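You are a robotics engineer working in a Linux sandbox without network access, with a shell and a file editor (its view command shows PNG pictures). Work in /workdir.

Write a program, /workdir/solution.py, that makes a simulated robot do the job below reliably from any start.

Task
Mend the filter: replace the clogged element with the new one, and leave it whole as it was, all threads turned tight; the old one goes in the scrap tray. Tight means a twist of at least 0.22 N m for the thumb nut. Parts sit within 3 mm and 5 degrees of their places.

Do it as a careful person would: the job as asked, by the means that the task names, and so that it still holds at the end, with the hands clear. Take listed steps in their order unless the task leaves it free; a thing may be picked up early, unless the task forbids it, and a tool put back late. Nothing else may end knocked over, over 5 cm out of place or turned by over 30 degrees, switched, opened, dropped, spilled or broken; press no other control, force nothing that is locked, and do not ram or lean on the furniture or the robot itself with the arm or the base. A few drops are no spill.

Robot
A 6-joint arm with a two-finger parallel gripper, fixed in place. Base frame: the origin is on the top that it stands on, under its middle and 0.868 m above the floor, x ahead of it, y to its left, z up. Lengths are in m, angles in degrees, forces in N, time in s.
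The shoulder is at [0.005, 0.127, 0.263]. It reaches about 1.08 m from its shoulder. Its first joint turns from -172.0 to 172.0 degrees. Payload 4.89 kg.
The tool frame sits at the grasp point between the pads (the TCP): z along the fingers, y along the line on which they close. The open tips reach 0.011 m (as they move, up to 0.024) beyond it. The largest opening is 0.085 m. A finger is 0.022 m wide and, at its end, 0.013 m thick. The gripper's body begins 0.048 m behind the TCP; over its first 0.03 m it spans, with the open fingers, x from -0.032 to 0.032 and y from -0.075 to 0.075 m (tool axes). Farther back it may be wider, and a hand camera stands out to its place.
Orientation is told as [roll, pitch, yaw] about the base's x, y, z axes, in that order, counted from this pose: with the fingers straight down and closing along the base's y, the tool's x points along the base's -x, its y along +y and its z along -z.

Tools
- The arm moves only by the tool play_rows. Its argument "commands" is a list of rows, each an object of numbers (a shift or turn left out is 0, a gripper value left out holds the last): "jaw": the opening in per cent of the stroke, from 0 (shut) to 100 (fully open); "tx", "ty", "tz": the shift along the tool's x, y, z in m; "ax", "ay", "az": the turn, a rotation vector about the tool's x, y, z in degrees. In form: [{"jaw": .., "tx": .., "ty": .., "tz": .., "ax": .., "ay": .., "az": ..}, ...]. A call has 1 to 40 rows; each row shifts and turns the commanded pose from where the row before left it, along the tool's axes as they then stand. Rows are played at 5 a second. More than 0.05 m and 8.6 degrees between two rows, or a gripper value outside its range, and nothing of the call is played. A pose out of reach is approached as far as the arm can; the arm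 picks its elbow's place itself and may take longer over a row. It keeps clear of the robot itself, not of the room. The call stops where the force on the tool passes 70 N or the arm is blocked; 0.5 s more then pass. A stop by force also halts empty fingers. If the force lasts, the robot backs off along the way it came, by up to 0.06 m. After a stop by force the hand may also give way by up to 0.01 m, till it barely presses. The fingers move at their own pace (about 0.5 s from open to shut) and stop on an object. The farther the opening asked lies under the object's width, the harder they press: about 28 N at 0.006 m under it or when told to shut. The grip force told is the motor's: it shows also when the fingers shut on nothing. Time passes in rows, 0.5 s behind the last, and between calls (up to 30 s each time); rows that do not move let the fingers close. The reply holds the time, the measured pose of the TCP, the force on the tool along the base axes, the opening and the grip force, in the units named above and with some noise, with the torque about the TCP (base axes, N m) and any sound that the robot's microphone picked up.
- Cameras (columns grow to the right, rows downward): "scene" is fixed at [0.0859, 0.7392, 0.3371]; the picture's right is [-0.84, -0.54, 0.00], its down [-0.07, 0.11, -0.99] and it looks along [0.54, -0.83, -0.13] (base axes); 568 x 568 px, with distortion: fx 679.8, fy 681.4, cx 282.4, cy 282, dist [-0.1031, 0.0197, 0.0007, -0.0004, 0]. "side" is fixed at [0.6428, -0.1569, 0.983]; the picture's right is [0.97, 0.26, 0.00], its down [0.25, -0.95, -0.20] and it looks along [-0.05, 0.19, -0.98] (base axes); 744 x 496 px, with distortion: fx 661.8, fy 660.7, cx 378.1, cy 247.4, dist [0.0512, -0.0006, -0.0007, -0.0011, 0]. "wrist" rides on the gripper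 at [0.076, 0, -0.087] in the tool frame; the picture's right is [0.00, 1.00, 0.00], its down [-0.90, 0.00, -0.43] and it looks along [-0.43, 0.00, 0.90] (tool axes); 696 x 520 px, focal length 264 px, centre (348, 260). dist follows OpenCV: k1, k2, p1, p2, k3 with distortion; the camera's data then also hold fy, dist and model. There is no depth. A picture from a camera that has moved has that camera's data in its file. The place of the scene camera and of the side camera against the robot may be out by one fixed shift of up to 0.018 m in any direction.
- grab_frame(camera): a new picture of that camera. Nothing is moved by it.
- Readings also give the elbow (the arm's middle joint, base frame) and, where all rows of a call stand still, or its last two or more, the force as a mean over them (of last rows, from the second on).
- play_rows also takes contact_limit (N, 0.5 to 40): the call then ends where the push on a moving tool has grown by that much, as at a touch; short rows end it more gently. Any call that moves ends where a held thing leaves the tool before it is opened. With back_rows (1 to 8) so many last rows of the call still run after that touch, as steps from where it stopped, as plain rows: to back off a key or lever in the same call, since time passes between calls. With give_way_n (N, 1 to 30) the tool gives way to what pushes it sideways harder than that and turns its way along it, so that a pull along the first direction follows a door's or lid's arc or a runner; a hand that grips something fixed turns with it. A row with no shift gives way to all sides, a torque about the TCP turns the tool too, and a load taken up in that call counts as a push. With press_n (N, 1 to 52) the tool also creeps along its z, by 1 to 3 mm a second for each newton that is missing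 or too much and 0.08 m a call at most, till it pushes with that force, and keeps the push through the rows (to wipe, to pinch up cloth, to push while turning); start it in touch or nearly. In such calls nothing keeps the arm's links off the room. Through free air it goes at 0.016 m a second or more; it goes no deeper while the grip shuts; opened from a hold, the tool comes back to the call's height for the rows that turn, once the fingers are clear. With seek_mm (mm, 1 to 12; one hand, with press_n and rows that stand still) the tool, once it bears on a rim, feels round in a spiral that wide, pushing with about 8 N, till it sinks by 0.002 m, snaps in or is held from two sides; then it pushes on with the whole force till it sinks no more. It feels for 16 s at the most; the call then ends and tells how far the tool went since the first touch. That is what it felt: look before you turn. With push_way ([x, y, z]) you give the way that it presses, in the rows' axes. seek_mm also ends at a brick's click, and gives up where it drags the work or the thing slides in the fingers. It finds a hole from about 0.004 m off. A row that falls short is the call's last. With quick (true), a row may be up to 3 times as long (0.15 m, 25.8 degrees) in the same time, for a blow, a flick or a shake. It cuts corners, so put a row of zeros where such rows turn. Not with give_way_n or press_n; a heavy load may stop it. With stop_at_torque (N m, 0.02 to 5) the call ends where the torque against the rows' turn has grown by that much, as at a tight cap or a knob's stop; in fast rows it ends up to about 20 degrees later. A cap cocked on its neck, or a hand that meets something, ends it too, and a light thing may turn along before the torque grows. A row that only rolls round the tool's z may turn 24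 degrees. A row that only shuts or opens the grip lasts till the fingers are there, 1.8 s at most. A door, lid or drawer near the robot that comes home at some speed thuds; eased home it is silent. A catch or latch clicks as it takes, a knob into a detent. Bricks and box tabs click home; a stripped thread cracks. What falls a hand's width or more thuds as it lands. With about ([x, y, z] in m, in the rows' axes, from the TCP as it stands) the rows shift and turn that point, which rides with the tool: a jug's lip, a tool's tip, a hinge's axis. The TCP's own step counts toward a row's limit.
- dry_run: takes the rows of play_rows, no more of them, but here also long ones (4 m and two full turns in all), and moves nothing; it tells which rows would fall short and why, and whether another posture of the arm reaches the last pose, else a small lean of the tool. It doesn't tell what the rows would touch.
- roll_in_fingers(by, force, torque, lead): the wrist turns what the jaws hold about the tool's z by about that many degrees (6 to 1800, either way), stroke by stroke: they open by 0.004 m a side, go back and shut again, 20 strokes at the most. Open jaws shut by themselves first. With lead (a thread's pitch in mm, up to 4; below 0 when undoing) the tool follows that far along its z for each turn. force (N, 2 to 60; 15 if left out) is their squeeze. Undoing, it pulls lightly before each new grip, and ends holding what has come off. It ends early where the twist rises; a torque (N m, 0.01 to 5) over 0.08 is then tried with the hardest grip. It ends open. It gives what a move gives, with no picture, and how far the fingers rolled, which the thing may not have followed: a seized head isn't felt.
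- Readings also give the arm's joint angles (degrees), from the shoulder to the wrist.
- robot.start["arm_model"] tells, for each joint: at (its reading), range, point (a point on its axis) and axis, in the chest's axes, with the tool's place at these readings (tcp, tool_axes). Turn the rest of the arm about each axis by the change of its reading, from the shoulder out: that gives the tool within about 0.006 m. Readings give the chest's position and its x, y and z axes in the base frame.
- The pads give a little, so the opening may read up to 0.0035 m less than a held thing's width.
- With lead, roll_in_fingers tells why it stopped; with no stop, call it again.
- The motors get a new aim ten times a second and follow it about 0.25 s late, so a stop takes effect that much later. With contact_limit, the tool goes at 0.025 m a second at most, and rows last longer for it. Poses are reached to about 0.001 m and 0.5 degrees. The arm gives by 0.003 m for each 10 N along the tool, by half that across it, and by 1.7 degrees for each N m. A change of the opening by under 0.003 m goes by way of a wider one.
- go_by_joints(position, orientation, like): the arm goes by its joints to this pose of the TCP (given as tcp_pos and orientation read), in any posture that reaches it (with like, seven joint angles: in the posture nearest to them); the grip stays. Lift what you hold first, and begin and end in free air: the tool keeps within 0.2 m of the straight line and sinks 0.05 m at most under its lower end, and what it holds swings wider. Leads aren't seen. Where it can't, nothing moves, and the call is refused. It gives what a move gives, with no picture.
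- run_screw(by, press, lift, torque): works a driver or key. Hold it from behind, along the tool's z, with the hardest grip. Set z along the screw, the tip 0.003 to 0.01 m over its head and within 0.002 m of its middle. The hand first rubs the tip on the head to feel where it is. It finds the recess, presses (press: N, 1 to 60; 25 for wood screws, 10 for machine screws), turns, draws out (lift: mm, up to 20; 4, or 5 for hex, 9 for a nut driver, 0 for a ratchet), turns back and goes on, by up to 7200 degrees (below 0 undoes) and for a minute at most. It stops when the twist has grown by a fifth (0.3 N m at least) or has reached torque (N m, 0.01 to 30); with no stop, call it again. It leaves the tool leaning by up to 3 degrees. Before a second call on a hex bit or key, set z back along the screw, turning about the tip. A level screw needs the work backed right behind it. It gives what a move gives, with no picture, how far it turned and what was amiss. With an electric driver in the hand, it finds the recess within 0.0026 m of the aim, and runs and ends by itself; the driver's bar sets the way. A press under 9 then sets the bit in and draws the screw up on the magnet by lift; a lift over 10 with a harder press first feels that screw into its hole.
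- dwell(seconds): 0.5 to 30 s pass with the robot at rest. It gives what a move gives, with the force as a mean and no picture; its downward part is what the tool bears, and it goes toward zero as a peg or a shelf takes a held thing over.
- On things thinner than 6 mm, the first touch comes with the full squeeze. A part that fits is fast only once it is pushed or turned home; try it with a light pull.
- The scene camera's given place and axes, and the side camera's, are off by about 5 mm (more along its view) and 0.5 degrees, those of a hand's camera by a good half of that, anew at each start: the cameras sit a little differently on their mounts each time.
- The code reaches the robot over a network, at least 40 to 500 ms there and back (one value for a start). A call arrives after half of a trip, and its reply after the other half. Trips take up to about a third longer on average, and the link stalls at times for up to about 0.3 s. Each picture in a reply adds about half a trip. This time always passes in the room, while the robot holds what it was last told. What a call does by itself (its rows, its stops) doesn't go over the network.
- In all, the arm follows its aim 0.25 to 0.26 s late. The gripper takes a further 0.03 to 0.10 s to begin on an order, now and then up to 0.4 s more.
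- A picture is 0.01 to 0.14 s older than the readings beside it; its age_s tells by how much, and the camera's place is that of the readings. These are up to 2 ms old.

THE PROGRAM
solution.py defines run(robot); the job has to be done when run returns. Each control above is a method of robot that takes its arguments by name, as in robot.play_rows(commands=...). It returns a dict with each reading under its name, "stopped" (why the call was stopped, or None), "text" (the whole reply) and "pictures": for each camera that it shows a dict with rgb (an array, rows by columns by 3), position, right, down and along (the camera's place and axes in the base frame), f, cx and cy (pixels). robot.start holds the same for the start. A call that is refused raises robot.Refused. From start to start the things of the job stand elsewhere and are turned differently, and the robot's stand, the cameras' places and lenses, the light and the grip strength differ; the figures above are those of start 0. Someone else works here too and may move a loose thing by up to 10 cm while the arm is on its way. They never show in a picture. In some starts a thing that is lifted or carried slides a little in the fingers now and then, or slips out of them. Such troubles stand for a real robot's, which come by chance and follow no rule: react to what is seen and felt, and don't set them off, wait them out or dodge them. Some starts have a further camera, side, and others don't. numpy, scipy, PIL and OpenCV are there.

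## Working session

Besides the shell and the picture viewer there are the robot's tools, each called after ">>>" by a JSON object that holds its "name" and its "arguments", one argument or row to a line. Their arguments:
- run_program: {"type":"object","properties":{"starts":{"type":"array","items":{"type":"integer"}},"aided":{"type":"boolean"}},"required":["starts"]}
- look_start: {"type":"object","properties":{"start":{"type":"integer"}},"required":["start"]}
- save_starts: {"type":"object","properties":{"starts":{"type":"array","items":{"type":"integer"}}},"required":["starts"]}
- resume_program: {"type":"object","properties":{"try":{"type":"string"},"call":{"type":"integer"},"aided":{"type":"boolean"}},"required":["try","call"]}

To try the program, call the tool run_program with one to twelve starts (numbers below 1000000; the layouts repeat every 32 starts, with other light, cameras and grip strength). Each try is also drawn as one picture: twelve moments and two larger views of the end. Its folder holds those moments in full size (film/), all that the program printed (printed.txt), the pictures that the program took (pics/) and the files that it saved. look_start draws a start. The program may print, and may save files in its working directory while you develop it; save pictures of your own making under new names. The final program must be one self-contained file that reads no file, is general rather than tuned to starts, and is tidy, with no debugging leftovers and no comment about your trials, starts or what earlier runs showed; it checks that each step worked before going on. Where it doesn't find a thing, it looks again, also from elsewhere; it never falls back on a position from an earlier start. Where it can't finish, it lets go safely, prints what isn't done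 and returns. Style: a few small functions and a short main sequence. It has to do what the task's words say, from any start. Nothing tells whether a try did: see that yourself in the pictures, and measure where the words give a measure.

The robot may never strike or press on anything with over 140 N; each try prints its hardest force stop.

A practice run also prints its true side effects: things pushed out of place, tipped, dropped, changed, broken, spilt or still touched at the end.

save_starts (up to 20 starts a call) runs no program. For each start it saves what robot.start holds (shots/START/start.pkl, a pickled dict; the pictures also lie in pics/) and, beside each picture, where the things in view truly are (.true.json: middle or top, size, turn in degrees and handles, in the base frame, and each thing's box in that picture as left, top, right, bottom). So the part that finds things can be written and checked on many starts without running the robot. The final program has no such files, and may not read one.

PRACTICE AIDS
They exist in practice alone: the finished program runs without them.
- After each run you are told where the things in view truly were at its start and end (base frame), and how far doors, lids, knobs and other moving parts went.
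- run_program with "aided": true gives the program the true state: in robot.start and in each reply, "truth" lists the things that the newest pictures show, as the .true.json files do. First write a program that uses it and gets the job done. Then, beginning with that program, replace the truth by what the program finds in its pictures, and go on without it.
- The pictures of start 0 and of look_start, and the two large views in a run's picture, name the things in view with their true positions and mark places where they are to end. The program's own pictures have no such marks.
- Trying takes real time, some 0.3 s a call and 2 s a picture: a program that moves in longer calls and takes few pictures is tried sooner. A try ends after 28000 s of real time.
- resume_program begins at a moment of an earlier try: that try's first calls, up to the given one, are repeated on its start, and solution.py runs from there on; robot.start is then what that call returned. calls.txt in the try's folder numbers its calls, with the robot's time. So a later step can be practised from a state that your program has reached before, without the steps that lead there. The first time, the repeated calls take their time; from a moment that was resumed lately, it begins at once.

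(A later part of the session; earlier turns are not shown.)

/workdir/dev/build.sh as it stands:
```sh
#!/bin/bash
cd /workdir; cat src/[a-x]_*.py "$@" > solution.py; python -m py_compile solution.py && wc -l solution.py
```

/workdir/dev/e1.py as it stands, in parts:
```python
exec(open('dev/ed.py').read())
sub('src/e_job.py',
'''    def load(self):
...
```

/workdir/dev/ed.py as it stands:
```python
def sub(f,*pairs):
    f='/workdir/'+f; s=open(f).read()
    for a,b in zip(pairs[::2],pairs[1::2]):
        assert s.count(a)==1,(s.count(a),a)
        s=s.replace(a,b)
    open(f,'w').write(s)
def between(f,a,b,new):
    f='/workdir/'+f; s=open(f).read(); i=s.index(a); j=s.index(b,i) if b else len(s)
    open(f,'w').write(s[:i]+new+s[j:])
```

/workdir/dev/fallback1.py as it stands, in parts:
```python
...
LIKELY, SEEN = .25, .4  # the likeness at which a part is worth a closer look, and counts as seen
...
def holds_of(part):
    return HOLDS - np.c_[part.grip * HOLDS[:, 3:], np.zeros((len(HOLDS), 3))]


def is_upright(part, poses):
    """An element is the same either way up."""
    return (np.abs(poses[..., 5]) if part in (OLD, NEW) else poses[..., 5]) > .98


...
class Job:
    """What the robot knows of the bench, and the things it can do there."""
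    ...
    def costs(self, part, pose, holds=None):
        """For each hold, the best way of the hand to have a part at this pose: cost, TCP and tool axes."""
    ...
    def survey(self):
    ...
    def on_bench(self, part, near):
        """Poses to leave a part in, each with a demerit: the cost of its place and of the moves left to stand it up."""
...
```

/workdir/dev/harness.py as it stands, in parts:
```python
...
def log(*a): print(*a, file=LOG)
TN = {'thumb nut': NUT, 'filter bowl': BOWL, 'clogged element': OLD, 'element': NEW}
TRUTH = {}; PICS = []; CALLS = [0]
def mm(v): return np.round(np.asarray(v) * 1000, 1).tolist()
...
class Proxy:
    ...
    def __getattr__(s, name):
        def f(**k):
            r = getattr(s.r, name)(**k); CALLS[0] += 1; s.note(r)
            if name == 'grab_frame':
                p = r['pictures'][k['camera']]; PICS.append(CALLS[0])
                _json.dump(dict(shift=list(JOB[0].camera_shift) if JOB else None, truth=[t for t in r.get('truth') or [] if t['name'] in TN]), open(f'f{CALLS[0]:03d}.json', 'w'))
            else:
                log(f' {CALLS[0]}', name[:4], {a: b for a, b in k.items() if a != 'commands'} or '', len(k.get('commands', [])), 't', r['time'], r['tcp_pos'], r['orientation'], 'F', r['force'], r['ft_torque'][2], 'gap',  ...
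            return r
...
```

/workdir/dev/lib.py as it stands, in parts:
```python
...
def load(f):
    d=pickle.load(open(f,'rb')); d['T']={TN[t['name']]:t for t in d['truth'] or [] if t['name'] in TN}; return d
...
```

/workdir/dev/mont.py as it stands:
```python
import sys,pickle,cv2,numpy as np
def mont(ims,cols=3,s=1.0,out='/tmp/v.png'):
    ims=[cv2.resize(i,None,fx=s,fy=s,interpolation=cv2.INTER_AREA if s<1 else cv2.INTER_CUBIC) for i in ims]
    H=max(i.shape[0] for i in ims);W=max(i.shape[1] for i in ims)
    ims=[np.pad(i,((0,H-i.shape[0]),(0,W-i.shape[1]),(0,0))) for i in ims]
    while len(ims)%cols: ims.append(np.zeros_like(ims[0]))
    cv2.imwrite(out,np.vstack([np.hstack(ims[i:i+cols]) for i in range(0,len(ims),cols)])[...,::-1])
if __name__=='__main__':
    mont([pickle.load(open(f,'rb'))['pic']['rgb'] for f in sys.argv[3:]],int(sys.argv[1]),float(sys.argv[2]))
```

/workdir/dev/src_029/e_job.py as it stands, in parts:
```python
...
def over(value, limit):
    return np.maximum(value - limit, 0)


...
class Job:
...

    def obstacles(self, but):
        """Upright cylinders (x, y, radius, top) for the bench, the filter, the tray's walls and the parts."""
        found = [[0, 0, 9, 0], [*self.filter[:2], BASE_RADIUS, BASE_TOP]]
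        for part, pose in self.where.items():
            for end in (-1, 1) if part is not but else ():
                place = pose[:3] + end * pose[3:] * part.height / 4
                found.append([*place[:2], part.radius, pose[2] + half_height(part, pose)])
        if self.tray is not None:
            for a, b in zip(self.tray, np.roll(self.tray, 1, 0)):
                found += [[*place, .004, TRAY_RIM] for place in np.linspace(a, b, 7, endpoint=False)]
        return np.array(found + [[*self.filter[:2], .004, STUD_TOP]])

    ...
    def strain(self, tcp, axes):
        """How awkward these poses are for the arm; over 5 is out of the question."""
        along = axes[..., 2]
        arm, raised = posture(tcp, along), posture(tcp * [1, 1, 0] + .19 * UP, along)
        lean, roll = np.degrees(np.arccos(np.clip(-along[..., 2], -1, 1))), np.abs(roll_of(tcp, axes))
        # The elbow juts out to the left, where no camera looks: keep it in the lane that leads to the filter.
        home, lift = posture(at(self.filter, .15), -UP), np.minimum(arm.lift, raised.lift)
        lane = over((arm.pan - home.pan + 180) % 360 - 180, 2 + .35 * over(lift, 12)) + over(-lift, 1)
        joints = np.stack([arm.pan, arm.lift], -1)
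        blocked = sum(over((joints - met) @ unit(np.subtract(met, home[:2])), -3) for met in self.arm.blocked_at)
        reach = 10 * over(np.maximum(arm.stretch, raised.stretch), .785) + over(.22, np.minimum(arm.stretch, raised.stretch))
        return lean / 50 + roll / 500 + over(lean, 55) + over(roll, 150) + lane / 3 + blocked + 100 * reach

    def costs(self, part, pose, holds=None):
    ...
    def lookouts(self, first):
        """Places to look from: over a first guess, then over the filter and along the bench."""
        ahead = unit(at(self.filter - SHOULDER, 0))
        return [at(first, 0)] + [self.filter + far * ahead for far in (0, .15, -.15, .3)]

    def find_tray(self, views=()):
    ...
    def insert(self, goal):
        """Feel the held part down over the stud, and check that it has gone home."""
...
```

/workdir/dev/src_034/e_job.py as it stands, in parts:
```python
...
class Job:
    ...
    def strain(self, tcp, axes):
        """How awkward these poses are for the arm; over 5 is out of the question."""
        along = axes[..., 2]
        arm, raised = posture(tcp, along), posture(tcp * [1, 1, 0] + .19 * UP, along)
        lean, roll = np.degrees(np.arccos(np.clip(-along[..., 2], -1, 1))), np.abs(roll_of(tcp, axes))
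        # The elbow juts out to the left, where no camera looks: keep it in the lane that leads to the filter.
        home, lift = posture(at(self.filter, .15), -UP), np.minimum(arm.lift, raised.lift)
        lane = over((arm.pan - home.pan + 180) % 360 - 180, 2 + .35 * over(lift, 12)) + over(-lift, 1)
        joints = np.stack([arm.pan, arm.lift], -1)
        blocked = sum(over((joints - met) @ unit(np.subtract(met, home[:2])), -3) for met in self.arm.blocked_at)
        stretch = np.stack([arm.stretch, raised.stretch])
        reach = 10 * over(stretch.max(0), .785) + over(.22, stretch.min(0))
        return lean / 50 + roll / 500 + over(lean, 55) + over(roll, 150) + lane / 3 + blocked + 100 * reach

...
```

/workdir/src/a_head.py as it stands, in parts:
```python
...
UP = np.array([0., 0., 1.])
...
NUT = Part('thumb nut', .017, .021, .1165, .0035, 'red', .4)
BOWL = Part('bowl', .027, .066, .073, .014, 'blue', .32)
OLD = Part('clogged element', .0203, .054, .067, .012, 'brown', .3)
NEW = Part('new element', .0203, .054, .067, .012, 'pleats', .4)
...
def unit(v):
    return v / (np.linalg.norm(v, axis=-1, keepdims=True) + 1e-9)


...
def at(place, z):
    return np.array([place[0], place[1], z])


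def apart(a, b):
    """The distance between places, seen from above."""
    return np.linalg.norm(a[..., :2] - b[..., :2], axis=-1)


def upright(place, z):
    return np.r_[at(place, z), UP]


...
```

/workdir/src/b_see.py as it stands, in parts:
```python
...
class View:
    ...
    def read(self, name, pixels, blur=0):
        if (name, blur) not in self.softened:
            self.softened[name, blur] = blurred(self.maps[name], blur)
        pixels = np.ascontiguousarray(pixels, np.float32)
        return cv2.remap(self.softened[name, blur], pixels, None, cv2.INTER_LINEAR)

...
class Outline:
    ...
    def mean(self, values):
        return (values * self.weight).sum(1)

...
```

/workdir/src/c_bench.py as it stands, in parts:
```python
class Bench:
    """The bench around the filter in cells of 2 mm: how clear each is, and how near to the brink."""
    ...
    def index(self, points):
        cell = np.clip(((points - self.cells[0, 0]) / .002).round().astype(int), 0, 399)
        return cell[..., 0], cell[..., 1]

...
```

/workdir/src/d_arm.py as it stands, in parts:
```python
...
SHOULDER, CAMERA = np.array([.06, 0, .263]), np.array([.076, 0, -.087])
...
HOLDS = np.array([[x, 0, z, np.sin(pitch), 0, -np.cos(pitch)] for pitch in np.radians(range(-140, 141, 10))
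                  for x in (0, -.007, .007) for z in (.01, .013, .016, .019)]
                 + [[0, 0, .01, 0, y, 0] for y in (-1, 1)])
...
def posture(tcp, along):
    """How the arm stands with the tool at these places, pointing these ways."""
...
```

View /tmp/v.png

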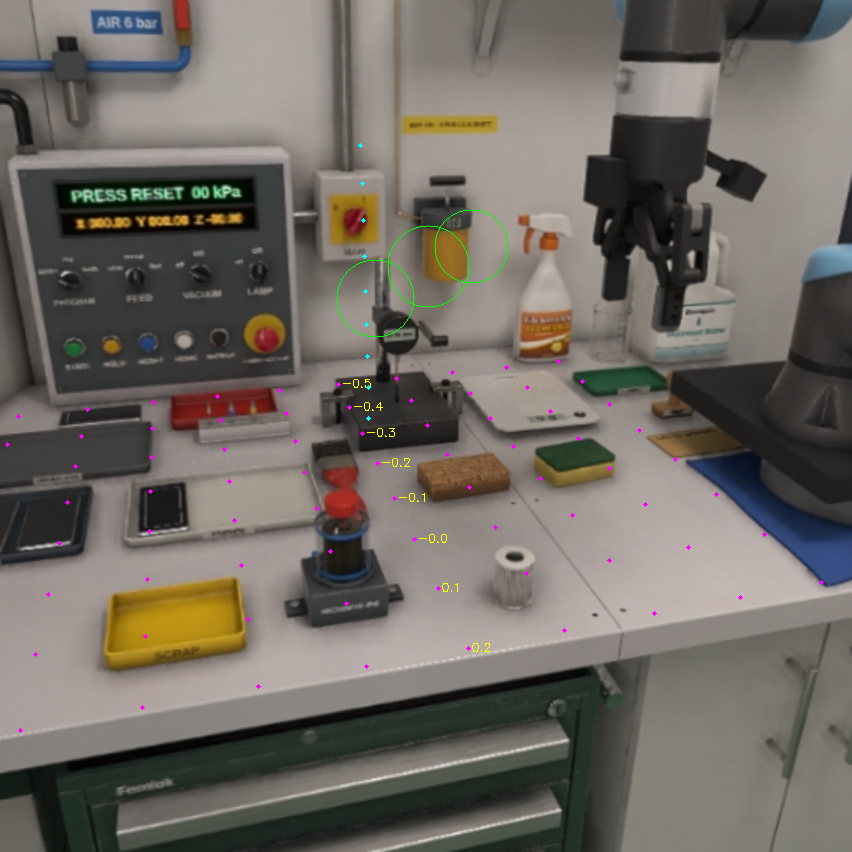

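```bash
cd /workdir && cat > dev/g2.py <<'E'
exec(open('dev/lib.py').read())
def layout(k):
    T={}
    for f in glob.glob(f'shots/{k}/pics/*.true.json'):
        for t in json.load(open(f))['things']: T.setdefault(t['name'],t)
    f=np.array(T['thumb nut']['centre'])*[1,1,0]; a=np.radians(T['thumb nut']['yaw']-180)
    R=Rotation.from_rotvec([0,0,a]).as_matrix()
    return f,R,T
if __name__=='__main__':
  for k in range(32):
    f,R,T=layout(k); g=f+R@[-.15,-.41,0]; ahead=unit(at(f-SHOULDER,0))
    print(k,f[:2],round(T['thumb nut']['yaw']),'tray',(np.array(T['scrap tray'].get('top',T['scrap tray'].get('centre')))-f)@R if 'scrap tray' in T else None,'gauge aside',round(float(np.cross(ahead,g-f)[2]),2), 'along',round(float(ahead@(g-f)),2))
E
python dev/g2.py | sed 's/  */ /g' | cut -c1-120; ls runs/03[2-8]*/*.pkl 2>/dev/null | head -3; ls runs/0[01]*/*.pkl | wc -l; ls runs/010_*| head -30 | tr '\n' ' '
```

```text
0 [ 0.7 -0.015] 180 tray [0.17 0.005 0.004] gauge aside -0.41 along -0.14
1 [ 0.484 -0.506] 135 tray [0.16970563 0.00565685 0.004 ] gauge aside -0.42 along -0.11
2 [0.65 0.035] -180 tray [0.17 0.005 0.004] gauge aside -0.4 along -0.17
3 [ 0.6 -0.015] -180 tray [0.17 0.005 0.004] gauge aside -0.41 along -0.14
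4 [ 0.6 -0.015] -180 tray [0.17 0.005 0.004] gauge aside -0.41 along -0.14
5 [ 0.484 -0.506] 135 tray [0.16970563 0.00565685 0.004 ] gauge aside -0.42 along -0.11
6 [0.015 0.7 ] -90 tray [0.17 0.005 0.004] gauge aside -0.4 along -0.18
7 [ 0.555 -0.506] 135 tray [0.16970563 0.00565685 0.004 ] gauge aside -0.41 along -0.15
8 [0.7 0.085] -180 tray [0.17 0.005 0.004] gauge aside -0.39 along -0.2
9 [0.8 0.015] 0 tray [0.17 0.005 0.004] gauge aside 0.41 along 0.16
10 [ 0.7 -0.015] -180 tray [0.17 0.005 0.004] gauge aside -0.41 along -0.14
11 [0.8 0.015] 0 tray [0.17 0.005 0.004] gauge aside 0.41 along 0.16
12 [0.7 0.085] -180 tray [0.17 0.005 0.004] gauge aside -0.39 along -0.2
13 [0.8 0.015] 0 tray [0.17 0.005 0.004] gauge aside 0.41 along 0.16
14 [ 0.6 -0.015] -180 tray [0.17 0.005 0.004] gauge aside -0.41 along -0.14
15 [0.8 0.015] 0 tray [0.17 0.005 0.004] gauge aside 0.41 along 0.16
16 [0.8 0.015] 0 tray [0.17 0.005 0.004] gauge aside 0.41 along 0.16
17 [0.8 0.015] 0 tray [0.17 0.005 0.004] gauge aside 0.41 along 0.16
18 [0.8 0.015] 0 tray [0.17 0.005 0.004] gauge aside 0.41 along 0.16
19 [0.7 0.085] 180 tray [0.17 0.005 0.004] gauge aside -0.39 along -0.2
20 [ 0.414 -0.435] 135 tray [0.16970563 0.00424264 0.004 ] gauge aside -0.42 along -0.11
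21 [0.8 0.015] 0 tray [0.17 0.005 0.004] gauge aside 0.41 along 0.16
22 [0.8 0.015] 0 tray [0.17 0.005 0.004] gauge aside 0.41 along 0.16
23 [0.7 0.085] -180 tray [0.17 0.005 0.004] gauge aside -0.39 along -0.2
24 [ 0.6 -0.015] -180 tray [0.17 0.005 0.004] gauge aside -0.41 along -0.14
25 [0.6 0.085] -180 tray [0.17 0.005 0.004] gauge aside -0.38 along -0.21
26 [ 0.484 -0.506] 135 tray [0.16970563 0.00565685 0.004 ] gauge aside -0.42 along -0.11
27 [ 0.414 -0.435] 135 tray [0.16970563 0.00424264 0.004 ] gauge aside -0.42 along -0.11
28 [0.015 0.7 ] -90 tray [0.17 0.005 0.004] gauge aside -0.4 along -0.18
29 [0.8 0.015] 0 tray [0.17 0.005 0.004] gauge aside 0.41 along 0.16
30 [0.015 0.7 ] -90 tray [0.17 0.005 0.004] gauge aside -0.4 along -0.18
31 [0.015 0.7 ] -90 tray [0.17 0.005 0.004] gauge aside -0.4 along -0.18
415
runs/010_start34: calls.txt film.png log.txt printed.txt s01_swung.pkl s02_over.pkl s03_cal.pkl s04_cal.pkl s05_cal.pkl s06_cal.pkl s07_held_nut.pkl s08_hover_bowl.pkl s09_near_bowl.pkl s10_held_bowl.pkl s11_hover_element.pkl s12_near_element.pkl s13_held_element.pkl s14_hover_element.pkl s15_near_element.pkl s16_held_element.pkl s17_hover_bowl.pkl s18_near_bowl.pkl s19_lost.pkl s20_lost.pkl s21_lost_scene.pkl s22_hover_bowl.pkl s23_near_bowl.pkl s24_held_bowl.pkl s25_hover_nut.pkl 
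```

```bash
cd /workdir && cat > dev/surv.py <<'E'


def run(robot):
    import pickle
    job = Job(robot); job.survey()
    pickle.dump(dict(filter=job.filter, tray=job.tray, bench=vars(job.bench), where={p.name: v for p, v in job.where.items()}), open('survey.pkl', 'wb'))
    print([k for k in job.arm.reply])
E
dev/build.sh dev/surv.py
```

```text
1002 solution.py
```

>>> {"name": "run_program", "arguments": {
  "starts": [12,9,25]
}}

```text
start 12: the program ran to its end; ended at 39 s after 16 calls; force stops 0; side effects: none; picture: runs/041_start12/film.png
truly, at the start (base frame, m): element middle [0.525, 0.123, 0.027], turned 106.0 degrees; filter bowl middle [0.7, 0.085, 0.073], turned -180.0 degrees; thumb nut middle [0.7, 0.085, 0.116], turned -180.0 degrees; clogged element middle [0.7, 0.085, 0.067], turned -180.0 degrees; scrap tray top [0.87, 0.09, 0.004], turned -180.0 degrees
truly, at the end (base frame, m): element middle [0.525, 0.123, 0.027], turned 106.0 degrees; filter bowl middle [0.7, 0.085, 0.073], turned -180.0 degrees; thumb nut middle [0.7, 0.085, 0.116], turned -180.0 degrees; clogged element middle [0.7, 0.085, 0.067], turned -180.0 degrees; scrap tray top [0.87, 0.09, 0.004], turned -180.0 degrees; scrap tray middle [0.87, 0.09, 0.011], turned -180.0 degrees; outfeed tray middle [0.81, -0.15, 0.007], turned 180.0 degrees; chip brush middle [0.655, -0.175, 0.008], turned -90.0 degrees; sanding block middle [0.5, -0.13, 0.015], turned -176.0 degrees; engraved plate middle [0.885, -0.15, 0.008], turned -179.0 degrees
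truly, parts that move: gauge lift lever turns from 0 (shut) to 50 (open) degrees: -0 at the start, -0 to -0 on the way, -0 at the end; top tool cabinet drawer slides from 0 (shut) to 375 (open) mm: 0 at the start, 0 to 0 on the way, 0 at the end; second tool cabinet drawer slides from 0 (shut) to 375 (open) mm: 0 at the start, 0 to 0 on the way, 0 at the end
['stopped', 'text', 'time', 'tcp_pos', 'orientation', 'force', 'ft_torque', 'finger_gap', 'grip_force', 'joint angles', 'elbow', "joints allow a turn about the tool's z of", 'chest position', 'chest axes', 'pictures']

start 9: the program ran to its end; ended at 39 s after 16 calls; force stops 0; side effects: none; picture: runs/041_start9/film.png
truly, at the start (base frame, m): element middle [1.043, -0.025, 0.027], turned 21.0 degrees; filter bowl middle [0.8, 0.015, 0.073], turned 0.0 degrees; thumb nut middle [0.8, 0.015, 0.116], turned 0.0 degrees; clogged element middle [0.8, 0.015, 0.067], turned 0.0 degrees; scrap tray top [0.63, 0.01, 0.004], turned 0.0 degrees; scrap tray middle [0.63, 0.01, 0.011], turned 0.0 degrees; engraved plate middle [0.615, 0.25, 0.008], turned 1.0 degrees; black plate middle [0.484, 0.25, 0.008], turned 0.0 degrees; black plate middle [0.41, 0.25, 0.008], turned -2.0 degrees; outfeed tray middle [0.69, 0.25, 0.007], turned 0.0 degrees; infeed tray middle [0.41, 0.25, 0.007], turned 0.0 degrees; black plate middle [0.335, 0.25, 0.008], turned 1.0 degrees
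truly, at the end (base frame, m): element middle [1.043, -0.025, 0.027], turned 21.0 degrees; filter bowl middle [0.8, 0.015, 0.073], turned 0.0 degrees; thumb nut middle [0.8, 0.015, 0.116], turned 0.0 degrees; clogged element middle [0.8, 0.015, 0.067], turned 0.0 degrees; scrap tray top [0.63, 0.01, 0.004], turned 0.0 degrees; scrap tray middle [0.63, 0.01, 0.011], turned 0.0 degrees; outfeed tray middle [0.69, 0.25, 0.007], turned 0.0 degrees; chip brush middle [0.845, 0.275, 0.008], turned 90.0 degrees; sanding block middle [1.0, 0.23, 0.015], turned 4.0 degrees; engraved plate middle [0.615, 0.25, 0.008], turned 1.0 degrees
truly, parts that move: top tool cabinet drawer slides from 0 (shut) to 375 (open) mm: 0 at the start, 0 to 0 on the way, 0 at the end; second tool cabinet drawer slides from 0 (shut) to 375 (open) mm: 0 at the start, 0 to 0 on the way, 0 at the end
['stopped', 'text', 'time', 'tcp_pos', 'orientation', 'force', 'ft_torque', 'finger_gap', 'grip_force', 'joint angles', 'elbow', "joints allow a turn about the tool's z of", 'chest position', 'chest axes', 'pictures']

start 25: the program ran to its end; ended at 39 s after 16 calls; force stops 0; side effects: none; picture: runs/041_start25/film.png
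truly, at the start (base frame, m): element middle [0.471, 0.035, 0.027], turned 149.0 degrees; filter bowl middle [0.6, 0.085, 0.073], turned -180.0 degrees; thumb nut middle [0.6, 0.085, 0.116], turned -180.0 degrees; clogged element middle [0.6, 0.085, 0.067], turned -180.0 degrees; scrap tray top [0.77, 0.09, 0.004], turned -180.0 degrees; gauge lift lever middle [0.392, -0.321, 0.148], turned to -0.0 degrees (shut 0.0, open 50.0); gauge plunger middle [0.44, -0.34, 0.069], slid to -0.0 (shut 0.0, open 0.026); emergency stop middle [0.617, -0.501, 0.1], slid to 0.0 (shut 0.0, open 0.008); engraving bit middle [0.654, -0.36, 0.032], turned -180.0 degrees; engraving bit middle [0.686, -0.36, 0.032], turned -180.0 degrees; chip brush middle [0.555, -0.175, 0.008], turned -90.0 degrees; bit block middle [0.67, -0.36, 0.012], turned -180.0 degrees; engraving bit middle [0.718, -0.36, 0.032], turned -180.0 degrees; sanding block middle [0.4, -0.13, 0.015], turned -176.0 degrees; reject tray middle [0.695, -0.445, 0.01], turned -180.0 degrees; outfeed tray middle [0.71, -0.15, 0.007], turned 180.0 degrees
truly, at the end (base frame, m): element middle [0.471, 0.035, 0.027], turned 149.0 degrees; filter bowl middle [0.6, 0.085, 0.073], turned -180.0 degrees; thumb nut middle [0.6, 0.085, 0.116], turned -180.0 degrees; clogged element middle [0.6, 0.085, 0.067], turned -180.0 degrees; scrap tray top [0.77, 0.09, 0.004], turned -180.0 degrees; scrap tray middle [0.77, 0.09, 0.011], turned -180.0 degrees; outfeed tray middle [0.71, -0.15, 0.007], turned 180.0 degrees; chip brush middle [0.555, -0.175, 0.008], turned -90.0 degrees; sanding block middle [0.4, -0.13, 0.015], turned -176.0 degrees; engraved plate middle [0.785, -0.15, 0.008], turned -179.0 degrees
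truly, parts that move: gauge lift lever turns from 0 (shut) to 50 (open) degrees: -0 at the start, -0 to -0 on the way, -0 at the end; gauge plunger slides from 0 (shut) to 26 (open) mm: -0 at the start, -0 to -0 on the way, -0 at the end; emergency stop slides from 0 (shut) to 8 (open) mm: 0 at the start, 0 to 0 on the way, 0 at the end; top tool cabinet drawer slides from 0 (shut) to 375 (open) mm: 0 at the start, 0 to 0 on the way, 0 at the end; second tool cabinet drawer slides from 0 (shut) to 375 (open) mm: 0 at the start, 0 to 0 on the way, 0 at the end
['stopped', 'text', 'time', 'tcp_pos', 'orientation', 'force', 'ft_torque', 'finger_gap', 'grip_force', 'joint angles', 'elbow', "joints allow a turn about the tool's z of", 'chest position', 'chest axes', 'pictures']
```

```bash
cd /workdir && cp dev/final_039.py solution.py; ls runs/041*/survey.pkl
```

```text
runs/041_start12/survey.pkl
runs/041_start25/survey.pkl
runs/041_start9/survey.pkl
```

```bash
cd /workdir && cat > dev/g3.py <<'E'
exec(open('dev/g2.py').read().split("if __name__")[0])
from types import SimpleNamespace as NS
def make(k):
    d=pickle.load(open(f'runs/041_start{k}/survey.pkl','rb')); j=Job.__new__(Job)
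    j.arm=NS(blocked_at=[]); j.filter,j.tray=d['filter'],d['tray']; j.bench=Bench.__new__(Bench); vars(j.bench).update(d['bench'])
    j.held=None; j.felt=[]; j.fallen=set(); j.setbacks=0; j.seats={p:p.seat for p in (NUT,BOWL,OLD,NEW)}
    j.where={NEW:upright(j.filter,NEW.seat),OLD:upright(j.tray.mean(0),.031)}
    return j
def gauge_room(k,tcp,axes):
    f,R,_=layout(k); g=f+R@[-.16,-.415,0]; w=posture(tcp,axes[:,2]).wrist
    w=np.vstack([w,(w[0]+w[1])/2,(w[1]+w[2])/2,tcp-.15*axes[:,2]])
    return np.maximum(apart(w,g)-.04,w[:,2]-.25).min()-.055
def trial(j,k,part,pose):
    rooms=[];worst=0;n=0
    while n<6:
        j.where[part]=pose
        if is_upright(part,pose): break
        goals=j.on_bench(part,pose)
        cost,tcp,axes=j.costs(part,pose)
        if cost.min()>60: return 'lost',n,0,0
        c=cost+np.min([j.costs(part,g)[0]+d for g,d in goals],0)+30*np.hypot(HOLDS[:,0],HOLDS[:,2]-.01); b=c.argmin(); hold=holds_of(part)[b]
        rooms.append(gauge_room(k,tcp[b],axes[b])); worst=max(worst,cost[b])
        plans=[(*j.costs(part,g,hold[None]),g,d) for g,d in goals]
        (c2,),(t2,),(a2,),pose,_=min(plans,key=lambda p:p[0][0]+p[4])
        rooms.append(gauge_room(k,t2,a2)); worst=max(worst,c2); n+=1
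    return 'ok' if n<6 else 'loop',n,min(rooms),worst
k=int(sys.argv[1]); N=int(sys.argv[2]); j=make(k); f,R,_=layout(k); G=np.random.default_rng(5); out=[]
t0=time.time()
while len(out)<N:
    part=[NUT,BOWL,NEW][len(out)%3]; p=f+R@[G.uniform(-.25,.1),G.uniform(-.2,.1),0]; a=G.uniform(0,6.283)
    if j.bench.clearance[j.bench.index(p)]<.035 or apart(p,f)<.09 or np.linalg.norm(p)>.98: continue
    pose=np.r_[at(p,part.radius),np.cos(a),np.sin(a),0]
    if part is NUT and G.random()<.4: pose=np.r_[at(p,part.height/2),-UP]
    for q in (NUT,BOWL): j.where.pop(q,None)
    j.where[NEW]=upright(j.filter,NEW.seat)
    r=trial(j,k,part,pose); out.append((part.name,((p-f)@R)[:2].round(2),round(np.degrees(a)),*r))
pickle.dump(out,open(f'/tmp/g3_{k}_{sys.argv[3]}.pkl','wb'))
ok=[o for o in out if o[3]=='ok']
print(k,'ok',len(ok),'of',N,'moves',np.bincount([o[4] for o in ok]),'touch',sum(o[5]<0 for o in ok),'near',sum(o[5]<.02 for o in ok),'min',round(min(o[5] for o in ok),3),'cost>5',sum(o[6]>5 for o in ok),f'{time.time()-t0:.0f}s')
E
export OMP_NUM_THREADS=1 OPENBLAS_NUM_THREADS=1; (python dev/g3.py 12 60 old & python dev/g3.py 9 60 old; wait; python dev/g3.py 25 60 old)
```

```text
9 ok 60 of 60 moves [ 0 17 36  7] touch 0 near 0 min 0.056 cost>5 0 388s
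12 ok 60 of 60 moves [ 0 37 23] touch 2 near 8 min -0.005 cost>5 0 419s
Still running in the background as job /tmp/bash_jobs.1000/6479e4936b09 (pid 1651).
```

```bash
cd /workdir && python - <<'E'
import sys; sys.path.insert(0,'dev')
from ed import *
sub('src/e_job.py',
"""        stretch = np.stack([arm.stretch, raised.stretch])
""","""        # Tall things may stand beside the stretch of bench that is worked on: keep the wrist over it, or high.
        aside = np.abs((arm.wrist - SHOULDER) @ np.cross(UP, self.ahead()))
        stray = np.minimum(over(aside, .27), over(.33, arm.wrist[..., 2])).max(-1)
        stretch = np.stack([arm.stretch, raised.stretch])
""",
"lane / 3 + blocked + 100 * reach\n","lane / 3 + blocked + 100 * (stray + reach)\n",
"""        ahead = unit(at(self.filter - SHOULDER, 0))
        return [at(first, 0)] + [self.filter + far * ahead for far in (0, .15, -.15, .3)]
""","""        return [at(first, 0)] + [self.filter + far * self.ahead() for far in (0, .15, -.15, .3)]
""",
"""    def obstacles(self, but):
""","""    def ahead(self):
        return unit(at(self.filter - SHOULDER, 0))

    def obstacles(self, but):
""")
E
awk 'length>120' src/e_job.py; cat /tmp/bash_jobs.1000/6479e4936b09/stdout; export OMP_NUM_THREADS=1 OPENBLAS_NUM_THREADS=1; python dev/g3.py 12 60 new
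```

```text
9 ok 60 of 60 moves [ 0 17 36  7] touch 0 near 0 min 0.056 cost>5 0 388s
12 ok 60 of 60 moves [ 0 37 23] touch 2 near 8 min -0.005 cost>5 0 419s
12 ok 60 of 60 moves [ 0 35 25] touch 0 near 0 min 0.024 cost>5 0 437s
```

```bash
cd /workdir && tail -1 /tmp/bash_jobs.1000/6479e4936b09/stdout; export OMP_NUM_THREADS=1 OPENBLAS_NUM_THREADS=1; (python dev/g3.py 25 60 new & python dev/g3.py 9 60 new; wait)
```

```text
25 ok 60 of 60 moves [ 0 27 33] touch 2 near 2 min -0.019 cost>5 0 463s
9 ok 60 of 60 moves [ 0 17 36  7] touch 0 near 0 min 0.062 cost>5 0 380s
25 ok 60 of 60 moves [ 0 25 35] touch 0 near 0 min 0.024 cost>5 0 412s
```

```bash
cd /workdir && python - <<'E'
import sys; sys.path.insert(0,'dev')
from ed import *
sub('dev/harness.py',
"""            if name == 'grab_frame':
""","""            for line in r['text'].split('\\n'):
                if 'leant' in line or 'blocked' in line: log('LEANT', CALLS[0], line[:90], r.get('tcp_pos'), r.get('orientation'))
                elif line.startswith('hardest') and line not in SEEN: SEEN.add(line); log('HARDEST', CALLS[0], line)
            if name == 'grab_frame':
""",
"TRUTH = {}; PICS","SEEN = set(); TRUTH = {}; PICS")
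E
dev/build.sh dev/harness.py dev/drop2.py
```

```text
1097 solution.py
```

>>> {"name": "run_program", "arguments": {
  "starts": [300,307,311,313,316,293,297,290],
  "aided": true
}}

```text
start 300: the program ran to its end; ended at 1063 s after 270 calls; force stops 0; side effects: none; picture: runs/042_start300/film.png
truly, at the start (base frame, m): element middle [0.526, 0.123, 0.027], turned 106.0 degrees; filter bowl middle [0.7, 0.085, 0.073], turned 180.0 degrees; thumb nut middle [0.7, 0.085, 0.116], turned 180.0 degrees; clogged element middle [0.7, 0.085, 0.067], turned 180.0 degrees; scrap tray top [0.87, 0.09, 0.004], turned 180.0 degrees; sanding block middle [0.5, -0.13, 0.015], turned -176.0 degrees; scrap tray middle [0.87, 0.09, 0.011], turned 180.0 degrees
truly, at the end (base frame, m): element middle [0.7, 0.085, 0.067], turned 55.0 degrees; filter bowl middle [0.699, 0.085, 0.073], turned -179.0 degrees; thumb nut middle [0.7, 0.085, 0.116], turned -65.0 degrees; clogged element middle [0.867, 0.092, 0.031], turned 180.0 degrees; scrap tray top [0.87, 0.09, 0.004], turned 180.0 degrees; scrap tray middle [0.87, 0.09, 0.011], turned 180.0 degrees; engraved plate middle [0.885, -0.15, 0.008], turned -179.0 degrees; outfeed tray middle [0.81, -0.15, 0.007], turned 180.0 degrees; black plate middle [1.016, -0.15, 0.008], turned -180.0 degrees; black plate middle [1.09, -0.15, 0.008], turned 178.0 degrees; infeed tray middle [1.09, -0.15, 0.007], turned 180.0 degrees; chip brush middle [0.655, -0.175, 0.008], turned -90.0 degrees; top tool cabinet drawer middle [0.715, 0.058, -0.169], slid to 0.0 (shut 0.0, open 0.375); black plate middle [1.165, -0.15, 0.008], turned -179.0 degrees; sanding block middle [0.5, -0.13, 0.015], turned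 -176.0 degrees; engraving bit middle [0.818, -0.36, 0.032], turned 180.0 degrees
truly, parts that move: gauge lift lever turns from 0 (shut) to 50 (open) degrees: -0 at the start, -0 to -0 on the way, -0 at the end; top tool cabinet drawer slides from 0 (shut) to 375 (open) mm: 0 at the start, 0 to 0 on the way, 0 at the end; second tool cabinet drawer slides from 0 (shut) to 375 (open) mm: 0 at the start, 0 to 0 on the way, 0 at the end; gauge plunger slides from 0 (shut) to 26 (open) mm: -0 at the start, -0 to -0 on the way, -0 at the end; third tool cabinet drawer slides from 0 (shut) to 375 (open) mm: 0 at the start, 0 to 0 on the way, 0 at the end; bench scale tare button slides from 0 (shut) to 2 (open) mm: -0 at the start, -0 to -0 on the way, -0 at the end
Trying again: the held thing left the tool
Trying again: the held thing left the tool
The filter is mended.

start 307: the program ran to its end; ended at 897 s after 220 calls; force stops 0; side effects: none; picture: runs/042_start307/film.png
truly, at the start (base frame, m): element middle [0.513, 0.03, 0.027], turned 86.0 degrees; filter bowl middle [0.7, 0.085, 0.073], turned -180.0 degrees; thumb nut middle [0.7, 0.085, 0.116], turned -180.0 degrees; clogged element middle [0.7, 0.085, 0.067], turned -180.0 degrees; scrap tray top [0.87, 0.09, 0.004], turned -180.0 degrees
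truly, at the end (base frame, m): element middle [0.699, 0.085, 0.067], turned 107.0 degrees; filter bowl middle [0.699, 0.085, 0.073], turned 180.0 degrees; thumb nut middle [0.7, 0.085, 0.116], turned 150.0 degrees; clogged element middle [0.865, 0.085, 0.031], turned 180.0 degrees; scrap tray top [0.87, 0.09, 0.004], turned -180.0 degrees; scrap tray middle [0.87, 0.09, 0.011], turned -180.0 degrees; engraved plate middle [0.885, -0.15, 0.008], turned -179.0 degrees; outfeed tray middle [0.81, -0.15, 0.007], turned 180.0 degrees; black plate middle [1.016, -0.15, 0.008], turned -179.0 degrees; chip brush middle [0.655, -0.175, 0.008], turned -90.0 degrees; black plate middle [1.09, -0.15, 0.008], turned 178.0 degrees; infeed tray middle [1.09, -0.15, 0.007], turned -180.0 degrees; top tool cabinet drawer middle [0.715, 0.059, -0.169], slid to 0.0 (shut 0.0, open 0.375); black plate middle [1.165, -0.15, 0.008], turned -179.0 degrees; sanding block middle [0.5, -0.13, 0.015], turned -176.0 degrees; engraving bit middle [0.818, -0.36, 0.032], turned -180.0 degrees
truly, parts that move: gauge lift lever turns from 0 (shut) to 50 (open) degrees: -0 at the start, -0 to -0 on the way, -0 at the end; top tool cabinet drawer slides from 0 (shut) to 375 (open) mm: 0 at the start, 0 to 0 on the way, 0 at the end; second tool cabinet drawer slides from 0 (shut) to 375 (open) mm: 0 at the start, 0 to 0 on the way, 0 at the end; gauge plunger slides from 0 (shut) to 26 (open) mm: -0 at the start, -0 to -0 on the way, -0 at the end; third tool cabinet drawer slides from 0 (shut) to 375 (open) mm: 0 at the start, 0 to 0 on the way, 0 at the end; bench scale tare button slides from 0 (shut) to 2 (open) mm: -0 at the start, -0 to -0 on the way, -0 at the end
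Trying again: the held thing left the tool
Trying again: the held thing left the tool
The filter is mended.

start 311: the program ran to its end; ended at 962 s after 250 calls; force stops 0; side effects: none; picture: runs/042_start311/film.png
truly, at the start (base frame, m): element middle [0.59, 0.078, 0.027], turned -143.0 degrees; filter bowl middle [0.7, 0.085, 0.073], turned 180.0 degrees; thumb nut middle [0.7, 0.085, 0.116], turned 180.0 degrees; clogged element middle [0.7, 0.085, 0.067], turned 180.0 degrees; scrap tray top [0.87, 0.09, 0.004], turned 180.0 degrees; gauge lift lever middle [0.492, -0.322, 0.148], turned to -0.0 degrees (shut 0.0, open 50.0); gauge plunger middle [0.54, -0.34, 0.069], slid to -0.0 (shut 0.0, open 0.026); sanding block middle [0.5, -0.13, 0.015], turned -176.0 degrees; chip brush middle [0.655, -0.175, 0.008], turned -90.0 degrees; emergency stop middle [0.717, -0.501, 0.1], slid to 0.0 (shut 0.0, open 0.008); engraving bit middle [0.754, -0.36, 0.032], turned 180.0 degrees; sponge middle [0.34, -0.13, 0.016]; engraving bit middle [0.786, -0.36, 0.032], turned 180.0 degrees; bench scale middle [0.32, -0.36, 0.009], turned 180.0 degrees; bit block middle [0.77, -0.36, 0.012], turned 180.0 degrees; bench scale tare button middle [0.265, -0.274, 0.019], slid to -0.0 (shut 0.0, open 0.002)
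truly, at the end (base frame, m): element middle [0.7, 0.085, 0.067], turned 180.0 degrees; filter bowl middle [0.7, 0.084, 0.073], turned -51.0 degrees; thumb nut middle [0.7, 0.085, 0.116], turned 153.0 degrees; clogged element middle [0.866, 0.084, 0.031], turned 179.0 degrees; scrap tray top [0.87, 0.09, 0.004], turned 180.0 degrees; scrap tray middle [0.87, 0.09, 0.011], turned 180.0 degrees; engraved plate middle [0.885, -0.15, 0.008], turned -179.0 degrees; outfeed tray middle [0.81, -0.15, 0.007], turned 180.0 degrees; black plate middle [1.016, -0.15, 0.008], turned -180.0 degrees; black plate middle [1.09, -0.15, 0.008], turned 178.0 degrees; chip brush middle [0.655, -0.175, 0.008], turned -90.0 degrees; infeed tray middle [1.09, -0.15, 0.007], turned 180.0 degrees; top tool cabinet drawer middle [0.715, 0.058, -0.169], slid to 0.0 (shut 0.0, open 0.375); black plate middle [1.165, -0.15, 0.008], turned -179.0 degrees; sanding block middle [0.5, -0.132, 0.015], turned -175.0 degrees; engraving bit middle [0.818, -0.36, 0.032], turned 180.0 degrees
truly, parts that move: gauge lift lever turns from 0 (shut) to 50 (open) degrees: -0 at the start, -0 to -0 on the way, -0 at the end; gauge plunger slides from 0 (shut) to 26 (open) mm: -0 at the start, -0 to -0 on the way, -0 at the end; emergency stop slides from 0 (shut) to 8 (open) mm: 0 at the start, 0 to 0 on the way, 0 at the end; bench scale tare button slides from 0 (shut) to 2 (open) mm: -0 at the start, -0 to -0 on the way, -0 at the end; top tool cabinet drawer slides from 0 (shut) to 375 (open) mm: 0 at the start, 0 to 0 on the way, 0 at the end; second tool cabinet drawer slides from 0 (shut) to 375 (open) mm: 0 at the start, 0 to 0 on the way, 0 at the end
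Trying again: the held thing left the tool
Trying again: something is in the way of the fingers at the bowl
Trying again: the held thing left the tool
The filter is mended.

start 313: the program ran to its end; ended at 891 s after 220 calls; force stops 0; side effects: none; picture: runs/042_start313/film.png
truly, at the start (base frame, m): element middle [0.471, 0.035, 0.027], turned 149.0 degrees; filter bowl middle [0.6, 0.085, 0.073], turned -180.0 degrees; thumb nut middle [0.6, 0.085, 0.116], turned -180.0 degrees; clogged element middle [0.6, 0.085, 0.067], turned -180.0 degrees; scrap tray top [0.77, 0.09, 0.004], turned -180.0 degrees; sanding block middle [0.4, -0.13, 0.015], turned -176.0 degrees; chip brush middle [0.555, -0.175, 0.008], turned -90.0 degrees; scrap tray middle [0.77, 0.09, 0.011], turned -180.0 degrees; outfeed tray middle [0.71, -0.15, 0.007], turned 180.0 degrees; gauge lift lever middle [0.392, -0.321, 0.148], turned to -0.0 degrees (shut 0.0, open 50.0)
truly, at the end (base frame, m): element middle [0.6, 0.085, 0.067], turned 151.0 degrees; filter bowl middle [0.6, 0.086, 0.073], turned 180.0 degrees; thumb nut middle [0.6, 0.085, 0.116], turned 152.0 degrees; clogged element middle [0.766, 0.085, 0.031], turned -180.0 degrees; scrap tray top [0.77, 0.09, 0.004], turned -180.0 degrees; scrap tray middle [0.77, 0.09, 0.011], turned -180.0 degrees; engraved plate middle [0.785, -0.15, 0.008], turned -179.0 degrees; outfeed tray middle [0.71, -0.15, 0.007], turned 180.0 degrees; black plate middle [0.916, -0.15, 0.008], turned -179.0 degrees; black plate middle [0.99, -0.15, 0.008], turned 178.0 degrees; infeed tray middle [0.99, -0.15, 0.007], turned -180.0 degrees; chip brush middle [0.555, -0.175, 0.008], turned -90.0 degrees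; top tool cabinet drawer middle [0.615, 0.059, -0.169], slid to 0.0 (shut 0.0, open 0.375); black plate middle [1.065, -0.15, 0.008], turned -179.0 degrees; sanding block middle [0.4, -0.13, 0.015], turned -176.0 degrees; engraving bit middle [0.718, -0.36, 0.032], turned -180.0 degrees
truly, parts that move: gauge lift lever turns from 0 (shut) to 50 (open) degrees: -0 at the start, -0 to -0 on the way, -0 at the end; top tool cabinet drawer slides from 0 (shut) to 375 (open) mm: 0 at the start, 0 to 0 on the way, 0 at the end; second tool cabinet drawer slides from 0 (shut) to 375 (open) mm: 0 at the start, 0 to 0 on the way, 0 at the end; gauge plunger slides from 0 (shut) to 26 (open) mm: -0 at the start, -0 to -0 on the way, -0 at the end; bench scale tare button slides from 0 (shut) to 2 (open) mm: -0 at the start, -0 to -0 on the way, -0 at the end
Trying again: the held thing left the tool
Trying again: the held thing left the tool
The filter is mended.

start 316: the program ran to its end; ended at 916 s after 221 calls; force stops 0; side effects: none; picture: runs/042_start316/film.png
truly, at the start (base frame, m): element middle [0.05, 0.567, 0.027], turned -26.0 degrees; filter bowl middle [0.015, 0.7, 0.073], turned -90.0 degrees; thumb nut middle [0.015, 0.7, 0.116], turned -90.0 degrees; clogged element middle [0.015, 0.7, 0.067], turned -90.0 degrees; scrap tray top [0.01, 0.87, 0.004], turned -90.0 degrees; gauge lift lever middle [0.421, 0.492, 0.148], turned to -0.0 degrees (shut 0.0, open 50.0); sanding block middle [0.23, 0.5, 0.015], turned -86.0 degrees; gauge plunger middle [0.44, 0.54, 0.069], slid to -0.0 (shut 0.0, open 0.026); chip brush middle [0.275, 0.655, 0.008], turned 0.0 degrees; sponge middle [0.23, 0.34, 0.016]
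truly, at the end (base frame, m): element middle [0.015, 0.7, 0.067], turned -65.0 degrees; filter bowl middle [0.015, 0.7, 0.073], turned -90.0 degrees; thumb nut middle [0.015, 0.7, 0.116], turned -114.0 degrees; clogged element middle [0.015, 0.868, 0.031], turned -90.0 degrees; scrap tray top [0.01, 0.87, 0.004], turned -90.0 degrees; scrap tray middle [0.01, 0.87, 0.011], turned -90.0 degrees; engraved plate middle [0.25, 0.885, 0.008], turned -89.0 degrees; outfeed tray middle [0.25, 0.81, 0.007], turned -90.0 degrees; black plate middle [0.25, 1.016, 0.008], turned -90.0 degrees; black plate middle [0.25, 1.09, 0.008], turned -92.0 degrees; chip brush middle [0.275, 0.655, 0.008], turned 0.0 degrees; infeed tray middle [0.25, 1.09, 0.007], turned -90.0 degrees; top tool cabinet drawer middle [0.042, 0.715, -0.169], slid to 0.0 (shut 0.0, open 0.375); black plate middle [0.25, 1.165, 0.008], turned -89.0 degrees; sanding block middle [0.23, 0.5, 0.015], turned -86.0 degrees; engraving bit middle [0.46, 0.818, 0.032], turned -90.0 degrees
truly, parts that move: gauge lift lever turns from 0 (shut) to 50 (open) degrees: -0 at the start, -0 to -0 on the way, -0 at the end; gauge plunger slides from 0 (shut) to 26 (open) mm: -0 at the start, -0 to -0 on the way, -0 at the end; top tool cabinet drawer slides from 0 (shut) to 375 (open) mm: 0 at the start, 0 to 0 on the way, 0 at the end; second tool cabinet drawer slides from 0 (shut) to 375 (open) mm: 0 at the start, 0 to 0 on the way, 0 at the end; bench scale tare button slides from 0 (shut) to 2 (open) mm: -0 at the start, -0 to -0 on the way, -0 at the end; third tool cabinet drawer slides from 0 (shut) to 375 (open) mm: 0 at the start, 0 to 0 on the way, 0 at the end
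Trying again: the held thing left the tool
Trying again: stopped in row 4: the held thing left the tool; the commanded pose is now the measured one
Trying again: the held thing left the tool
The filter is mended.

start 293: the program ran to its end; ended at 753 s after 237 calls; force stops 0; side effects: filter old was dropped, not set down; picture: runs/042_start293/film.png
truly, at the start (base frame, m): element middle [0.567, -0.491, 0.027], turned -49.0 degrees; filter bowl middle [0.484, -0.506, 0.073], turned 135.0 degrees; thumb nut middle [0.484, -0.506, 0.116], turned 135.0 degrees; clogged element middle [0.484, -0.506, 0.067], turned 135.0 degrees; scrap tray top [0.608, -0.622, 0.004], turned 135.0 degrees; gauge lift lever middle [0.05, -0.646, 0.148], turned to -0.0 degrees (shut 0.0, open 50.0); gauge plunger middle [0.071, -0.693, 0.069], slid to -0.0 (shut 0.0, open 0.026); sanding block middle [0.191, -0.516, 0.015], turned 139.0 degrees; chip brush middle [0.269, -0.658, 0.008], turned -135.0 degrees; bench scale middle [-0.099, -0.552, 0.009], turned 135.0 degrees; emergency stop middle [0.082, -0.932, 0.1], slid to 0.0 (shut 0.0, open 0.008); sponge middle [0.078, -0.403, 0.016]; bench scale tare button middle [-0.077, -0.452, 0.019], slid to -0.0 (shut 0.0, open 0.002); engraving bit middle [0.208, -0.858, 0.032], turned 135.0 degrees; engraving bit middle [0.231, -0.881, 0.032], turned 135.0 degrees; bit block middle [0.219, -0.87, 0.012], turned 135.0 degrees
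truly, at the end (base frame, m): element middle [0.573, -0.519, 0.027], turned -53.0 degrees; filter bowl middle [0.382, -0.395, 0.033], turned 135.0 degrees; thumb nut middle [0.382, -0.466, 0.011], turned -46.0 degrees; clogged element middle [0.545, -0.551, 0.024], turned 6.0 degrees; scrap tray top [0.609, -0.623, 0.004], turned 135.0 degrees; scrap tray middle [0.609, -0.623, 0.011], turned 135.0 degrees; outfeed tray middle [0.396, -0.75, 0.007], turned 135.0 degrees; engraved plate middle [0.449, -0.803, 0.008], turned 136.0 degrees; chip brush middle [0.269, -0.658, 0.008], turned -135.0 degrees; top tool cabinet drawer middle [0.476, -0.535, -0.169], slid to 0.0 (shut 0.0, open 0.375); sanding block middle [0.191, -0.516, 0.015], turned 139.0 degrees; black plate middle [0.542, -0.895, 0.008], turned 135.0 degrees; black plate middle [0.594, -0.948, 0.008], turned 133.0 degrees; second tool cabinet drawer middle [0.476, -0.535, -0.268], slid to 0.0 (shut 0.0, open 0.375); infeed tray middle [0.594, -0.948, 0.007], turned 135.0 degrees
truly, parts that move: gauge lift lever turns from 0 (shut) to 50 (open) degrees: -0 at the start, -0 to -0 on the way, -0 at the end; gauge plunger slides from 0 (shut) to 26 (open) mm: -0 at the start, -0 to -0 on the way, -0 at the end; emergency stop slides from 0 (shut) to 8 (open) mm: 0 at the start, 0 to 0 on the way, 0 at the end; bench scale tare button slides from 0 (shut) to 2 (open) mm: -0 at the start, -0 to -0 on the way, -0 at the end; top tool cabinet drawer slides from 0 (shut) to 375 (open) mm: 0 at the start, 0 to 0 on the way, 0 at the end; second tool cabinet drawer slides from 0 (shut) to 375 (open) mm: 0 at the start, 0 to 0 on the way, 0 at the end; third tool cabinet drawer slides from 0 (shut) to 375 (open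) mm: 0 at the start, 0 to 0 on the way, 0 at the end
Trying again: the held thing left the tool
Trying again: the held thing left the tool
Trying again: something is in the way of the fingers at the clogged element
Trying again: something is in the way of the fingers at the clogged element
Trying again: something is in the way of the fingers at the clogged element
Trying again: something is in the way of the fingers at the clogged element
Trying again: something is in the way of the fingers at the clogged element
Trying again: something is in the way of the fingers at the clogged element
Trying again: something is in the way of the fingers at the clogged element
Trying again: something is in the way of the fingers at the clogged element
Trying again: something is in the way of the fingers at the clogged element
Trying again: something is in the way of the fingers at the clogged element
Stopped: too many attempts. Not done: scrapping the clogged element, fitting the new element, fitting the bowl, fitting and tightening the nut, checking the scrap tray

start 297: the program ran to its end; ended at 380 s after 72 calls; force stops 0; side effects: none; picture: runs/042_start297/film.png
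truly, at the start (base frame, m): element middle [1.043, -0.025, 0.027], turned 21.0 degrees; filter bowl middle [0.8, 0.015, 0.073], turned 0.0 degrees; thumb nut middle [0.8, 0.015, 0.116], turned 0.0 degrees; clogged element middle [0.8, 0.015, 0.067], turned 0.0 degrees; scrap tray top [0.63, 0.01, 0.004], turned 0.0 degrees
truly, at the end (base frame, m): element middle [1.154, -0.074, 0.02], turned 166.0 degrees; filter bowl middle [1.208, 0.09, 0.028], turned -36.0 degrees; thumb nut middle [0.906, 0.056, 0.011], turned -14.0 degrees; clogged element middle [0.799, 0.015, 0.067], turned 0.0 degrees; scrap tray top [0.63, 0.01, 0.004], turned 0.0 degrees; sponge middle [1.16, 0.23, 0.016]; sanding block middle [1.0, 0.23, 0.015], turned 4.0 degrees; gauge lift lever middle [1.008, 0.421, 0.148], turned to -0.0 degrees (shut 0.0, open 50.0); bench scale tare button middle [1.235, 0.374, 0.019], slid to -0.0 (shut 0.0, open 0.002); pressboard lot tag middle [1.38, 0.276, 0.001], turned 3.0 degrees; microfibre cloth middle [1.476, 0.067, 0.003]; chip brush middle [0.845, 0.275, 0.008], turned 90.0 degrees; gauge plunger middle [0.96, 0.44, 0.069], slid to -0.0 (shut 0.0, open 0.026)
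truly, parts that move: top tool cabinet drawer slides from 0 (shut) to 375 (open) mm: 0 at the start, 0 to 0 on the way, 0 at the end; second tool cabinet drawer slides from 0 (shut) to 375 (open) mm: 0 at the start, 0 to 0 on the way, 0 at the end; gauge lift lever turns from 0 (shut) to 50 (open) degrees: -0 at the start, -0 to -0 on the way, -0 at the end; gauge plunger slides from 0 (shut) to 26 (open) mm: -0 at the start, -0 to -0 on the way, -0 at the end; third tool cabinet drawer slides from 0 (shut) to 375 (open) mm: 0 at the start, 0 to 0 on the way, 0 at the end; bench scale tare button slides from 0 (shut) to 2 (open) mm: -0 at the start, -0 to -0 on the way, -0 at the end
Trying again: the held thing left the tool
Stopped: the bowl is out of reach. Not done: taking the bowl off, scrapping the clogged element, fitting the new element, fitting the bowl, fitting and tightening the nut, checking the scrap tray

start 290: the program ran to its end; ended at 939 s after 236 calls; force stops 0; side effects: none; picture: runs/042_start290/film.png
truly, at the start (base frame, m): element middle [0.437, 0.003, 0.027], turned -120.0 degrees; filter bowl middle [0.65, 0.035, 0.073], turned -180.0 degrees; thumb nut middle [0.65, 0.035, 0.116], turned -180.0 degrees; clogged element middle [0.65, 0.035, 0.067], turned -180.0 degrees; scrap tray top [0.82, 0.04, 0.004], turned -180.0 degrees; gauge lift lever middle [0.442, -0.371, 0.148], turned to -0.0 degrees (shut 0.0, open 50.0); sanding block middle [0.45, -0.18, 0.015], turned -176.0 degrees; chip brush middle [0.605, -0.225, 0.008], turned -90.0 degrees
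truly, at the end (base frame, m): element middle [0.649, 0.035, 0.067], turned -121.0 degrees; filter bowl middle [0.65, 0.035, 0.073], turned -178.0 degrees; thumb nut middle [0.65, 0.035, 0.116], turned -93.0 degrees; clogged element middle [0.818, 0.036, 0.031], turned -165.0 degrees; scrap tray top [0.82, 0.04, 0.004], turned 180.0 degrees; scrap tray middle [0.82, 0.04, 0.011], turned 180.0 degrees; engraved plate middle [0.835, -0.2, 0.008], turned -179.0 degrees; outfeed tray middle [0.76, -0.2, 0.007], turned 180.0 degrees; black plate middle [0.966, -0.2, 0.008], turned -179.0 degrees; chip brush middle [0.605, -0.225, 0.008], turned -90.0 degrees; black plate middle [1.04, -0.2, 0.008], turned 178.0 degrees; infeed tray middle [1.04, -0.2, 0.007], turned -180.0 degrees; top tool cabinet drawer middle [0.665, 0.009, -0.169], slid to 0.0 (shut 0.0, open 0.375); black plate middle [1.115, -0.2, 0.008], turned -179.0 degrees; sanding block middle [0.45, -0.18, 0.015], turned -176.0 degrees; engraving bit middle [0.768, -0.41, 0.032], turned -180.0 degrees
truly, parts that move: gauge lift lever turns from 0 (shut) to 50 (open) degrees: -0 at the start, -0 to -0 on the way, -0 at the end; top tool cabinet drawer slides from 0 (shut) to 375 (open) mm: 0 at the start, 0 to 0 on the way, 0 at the end; second tool cabinet drawer slides from 0 (shut) to 375 (open) mm: 0 at the start, 0 to 0 on the way, 0 at the end; gauge plunger slides from 0 (shut) to 26 (open) mm: -0 at the start, -0 to -0 on the way, -0 at the end; third tool cabinet drawer slides from 0 (shut) to 375 (open) mm: 0 at the start, 0 to 0 on the way, 0 at the end
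Trying again: the held thing left the tool
Trying again: the held thing left the tool
The filter is mended.
```

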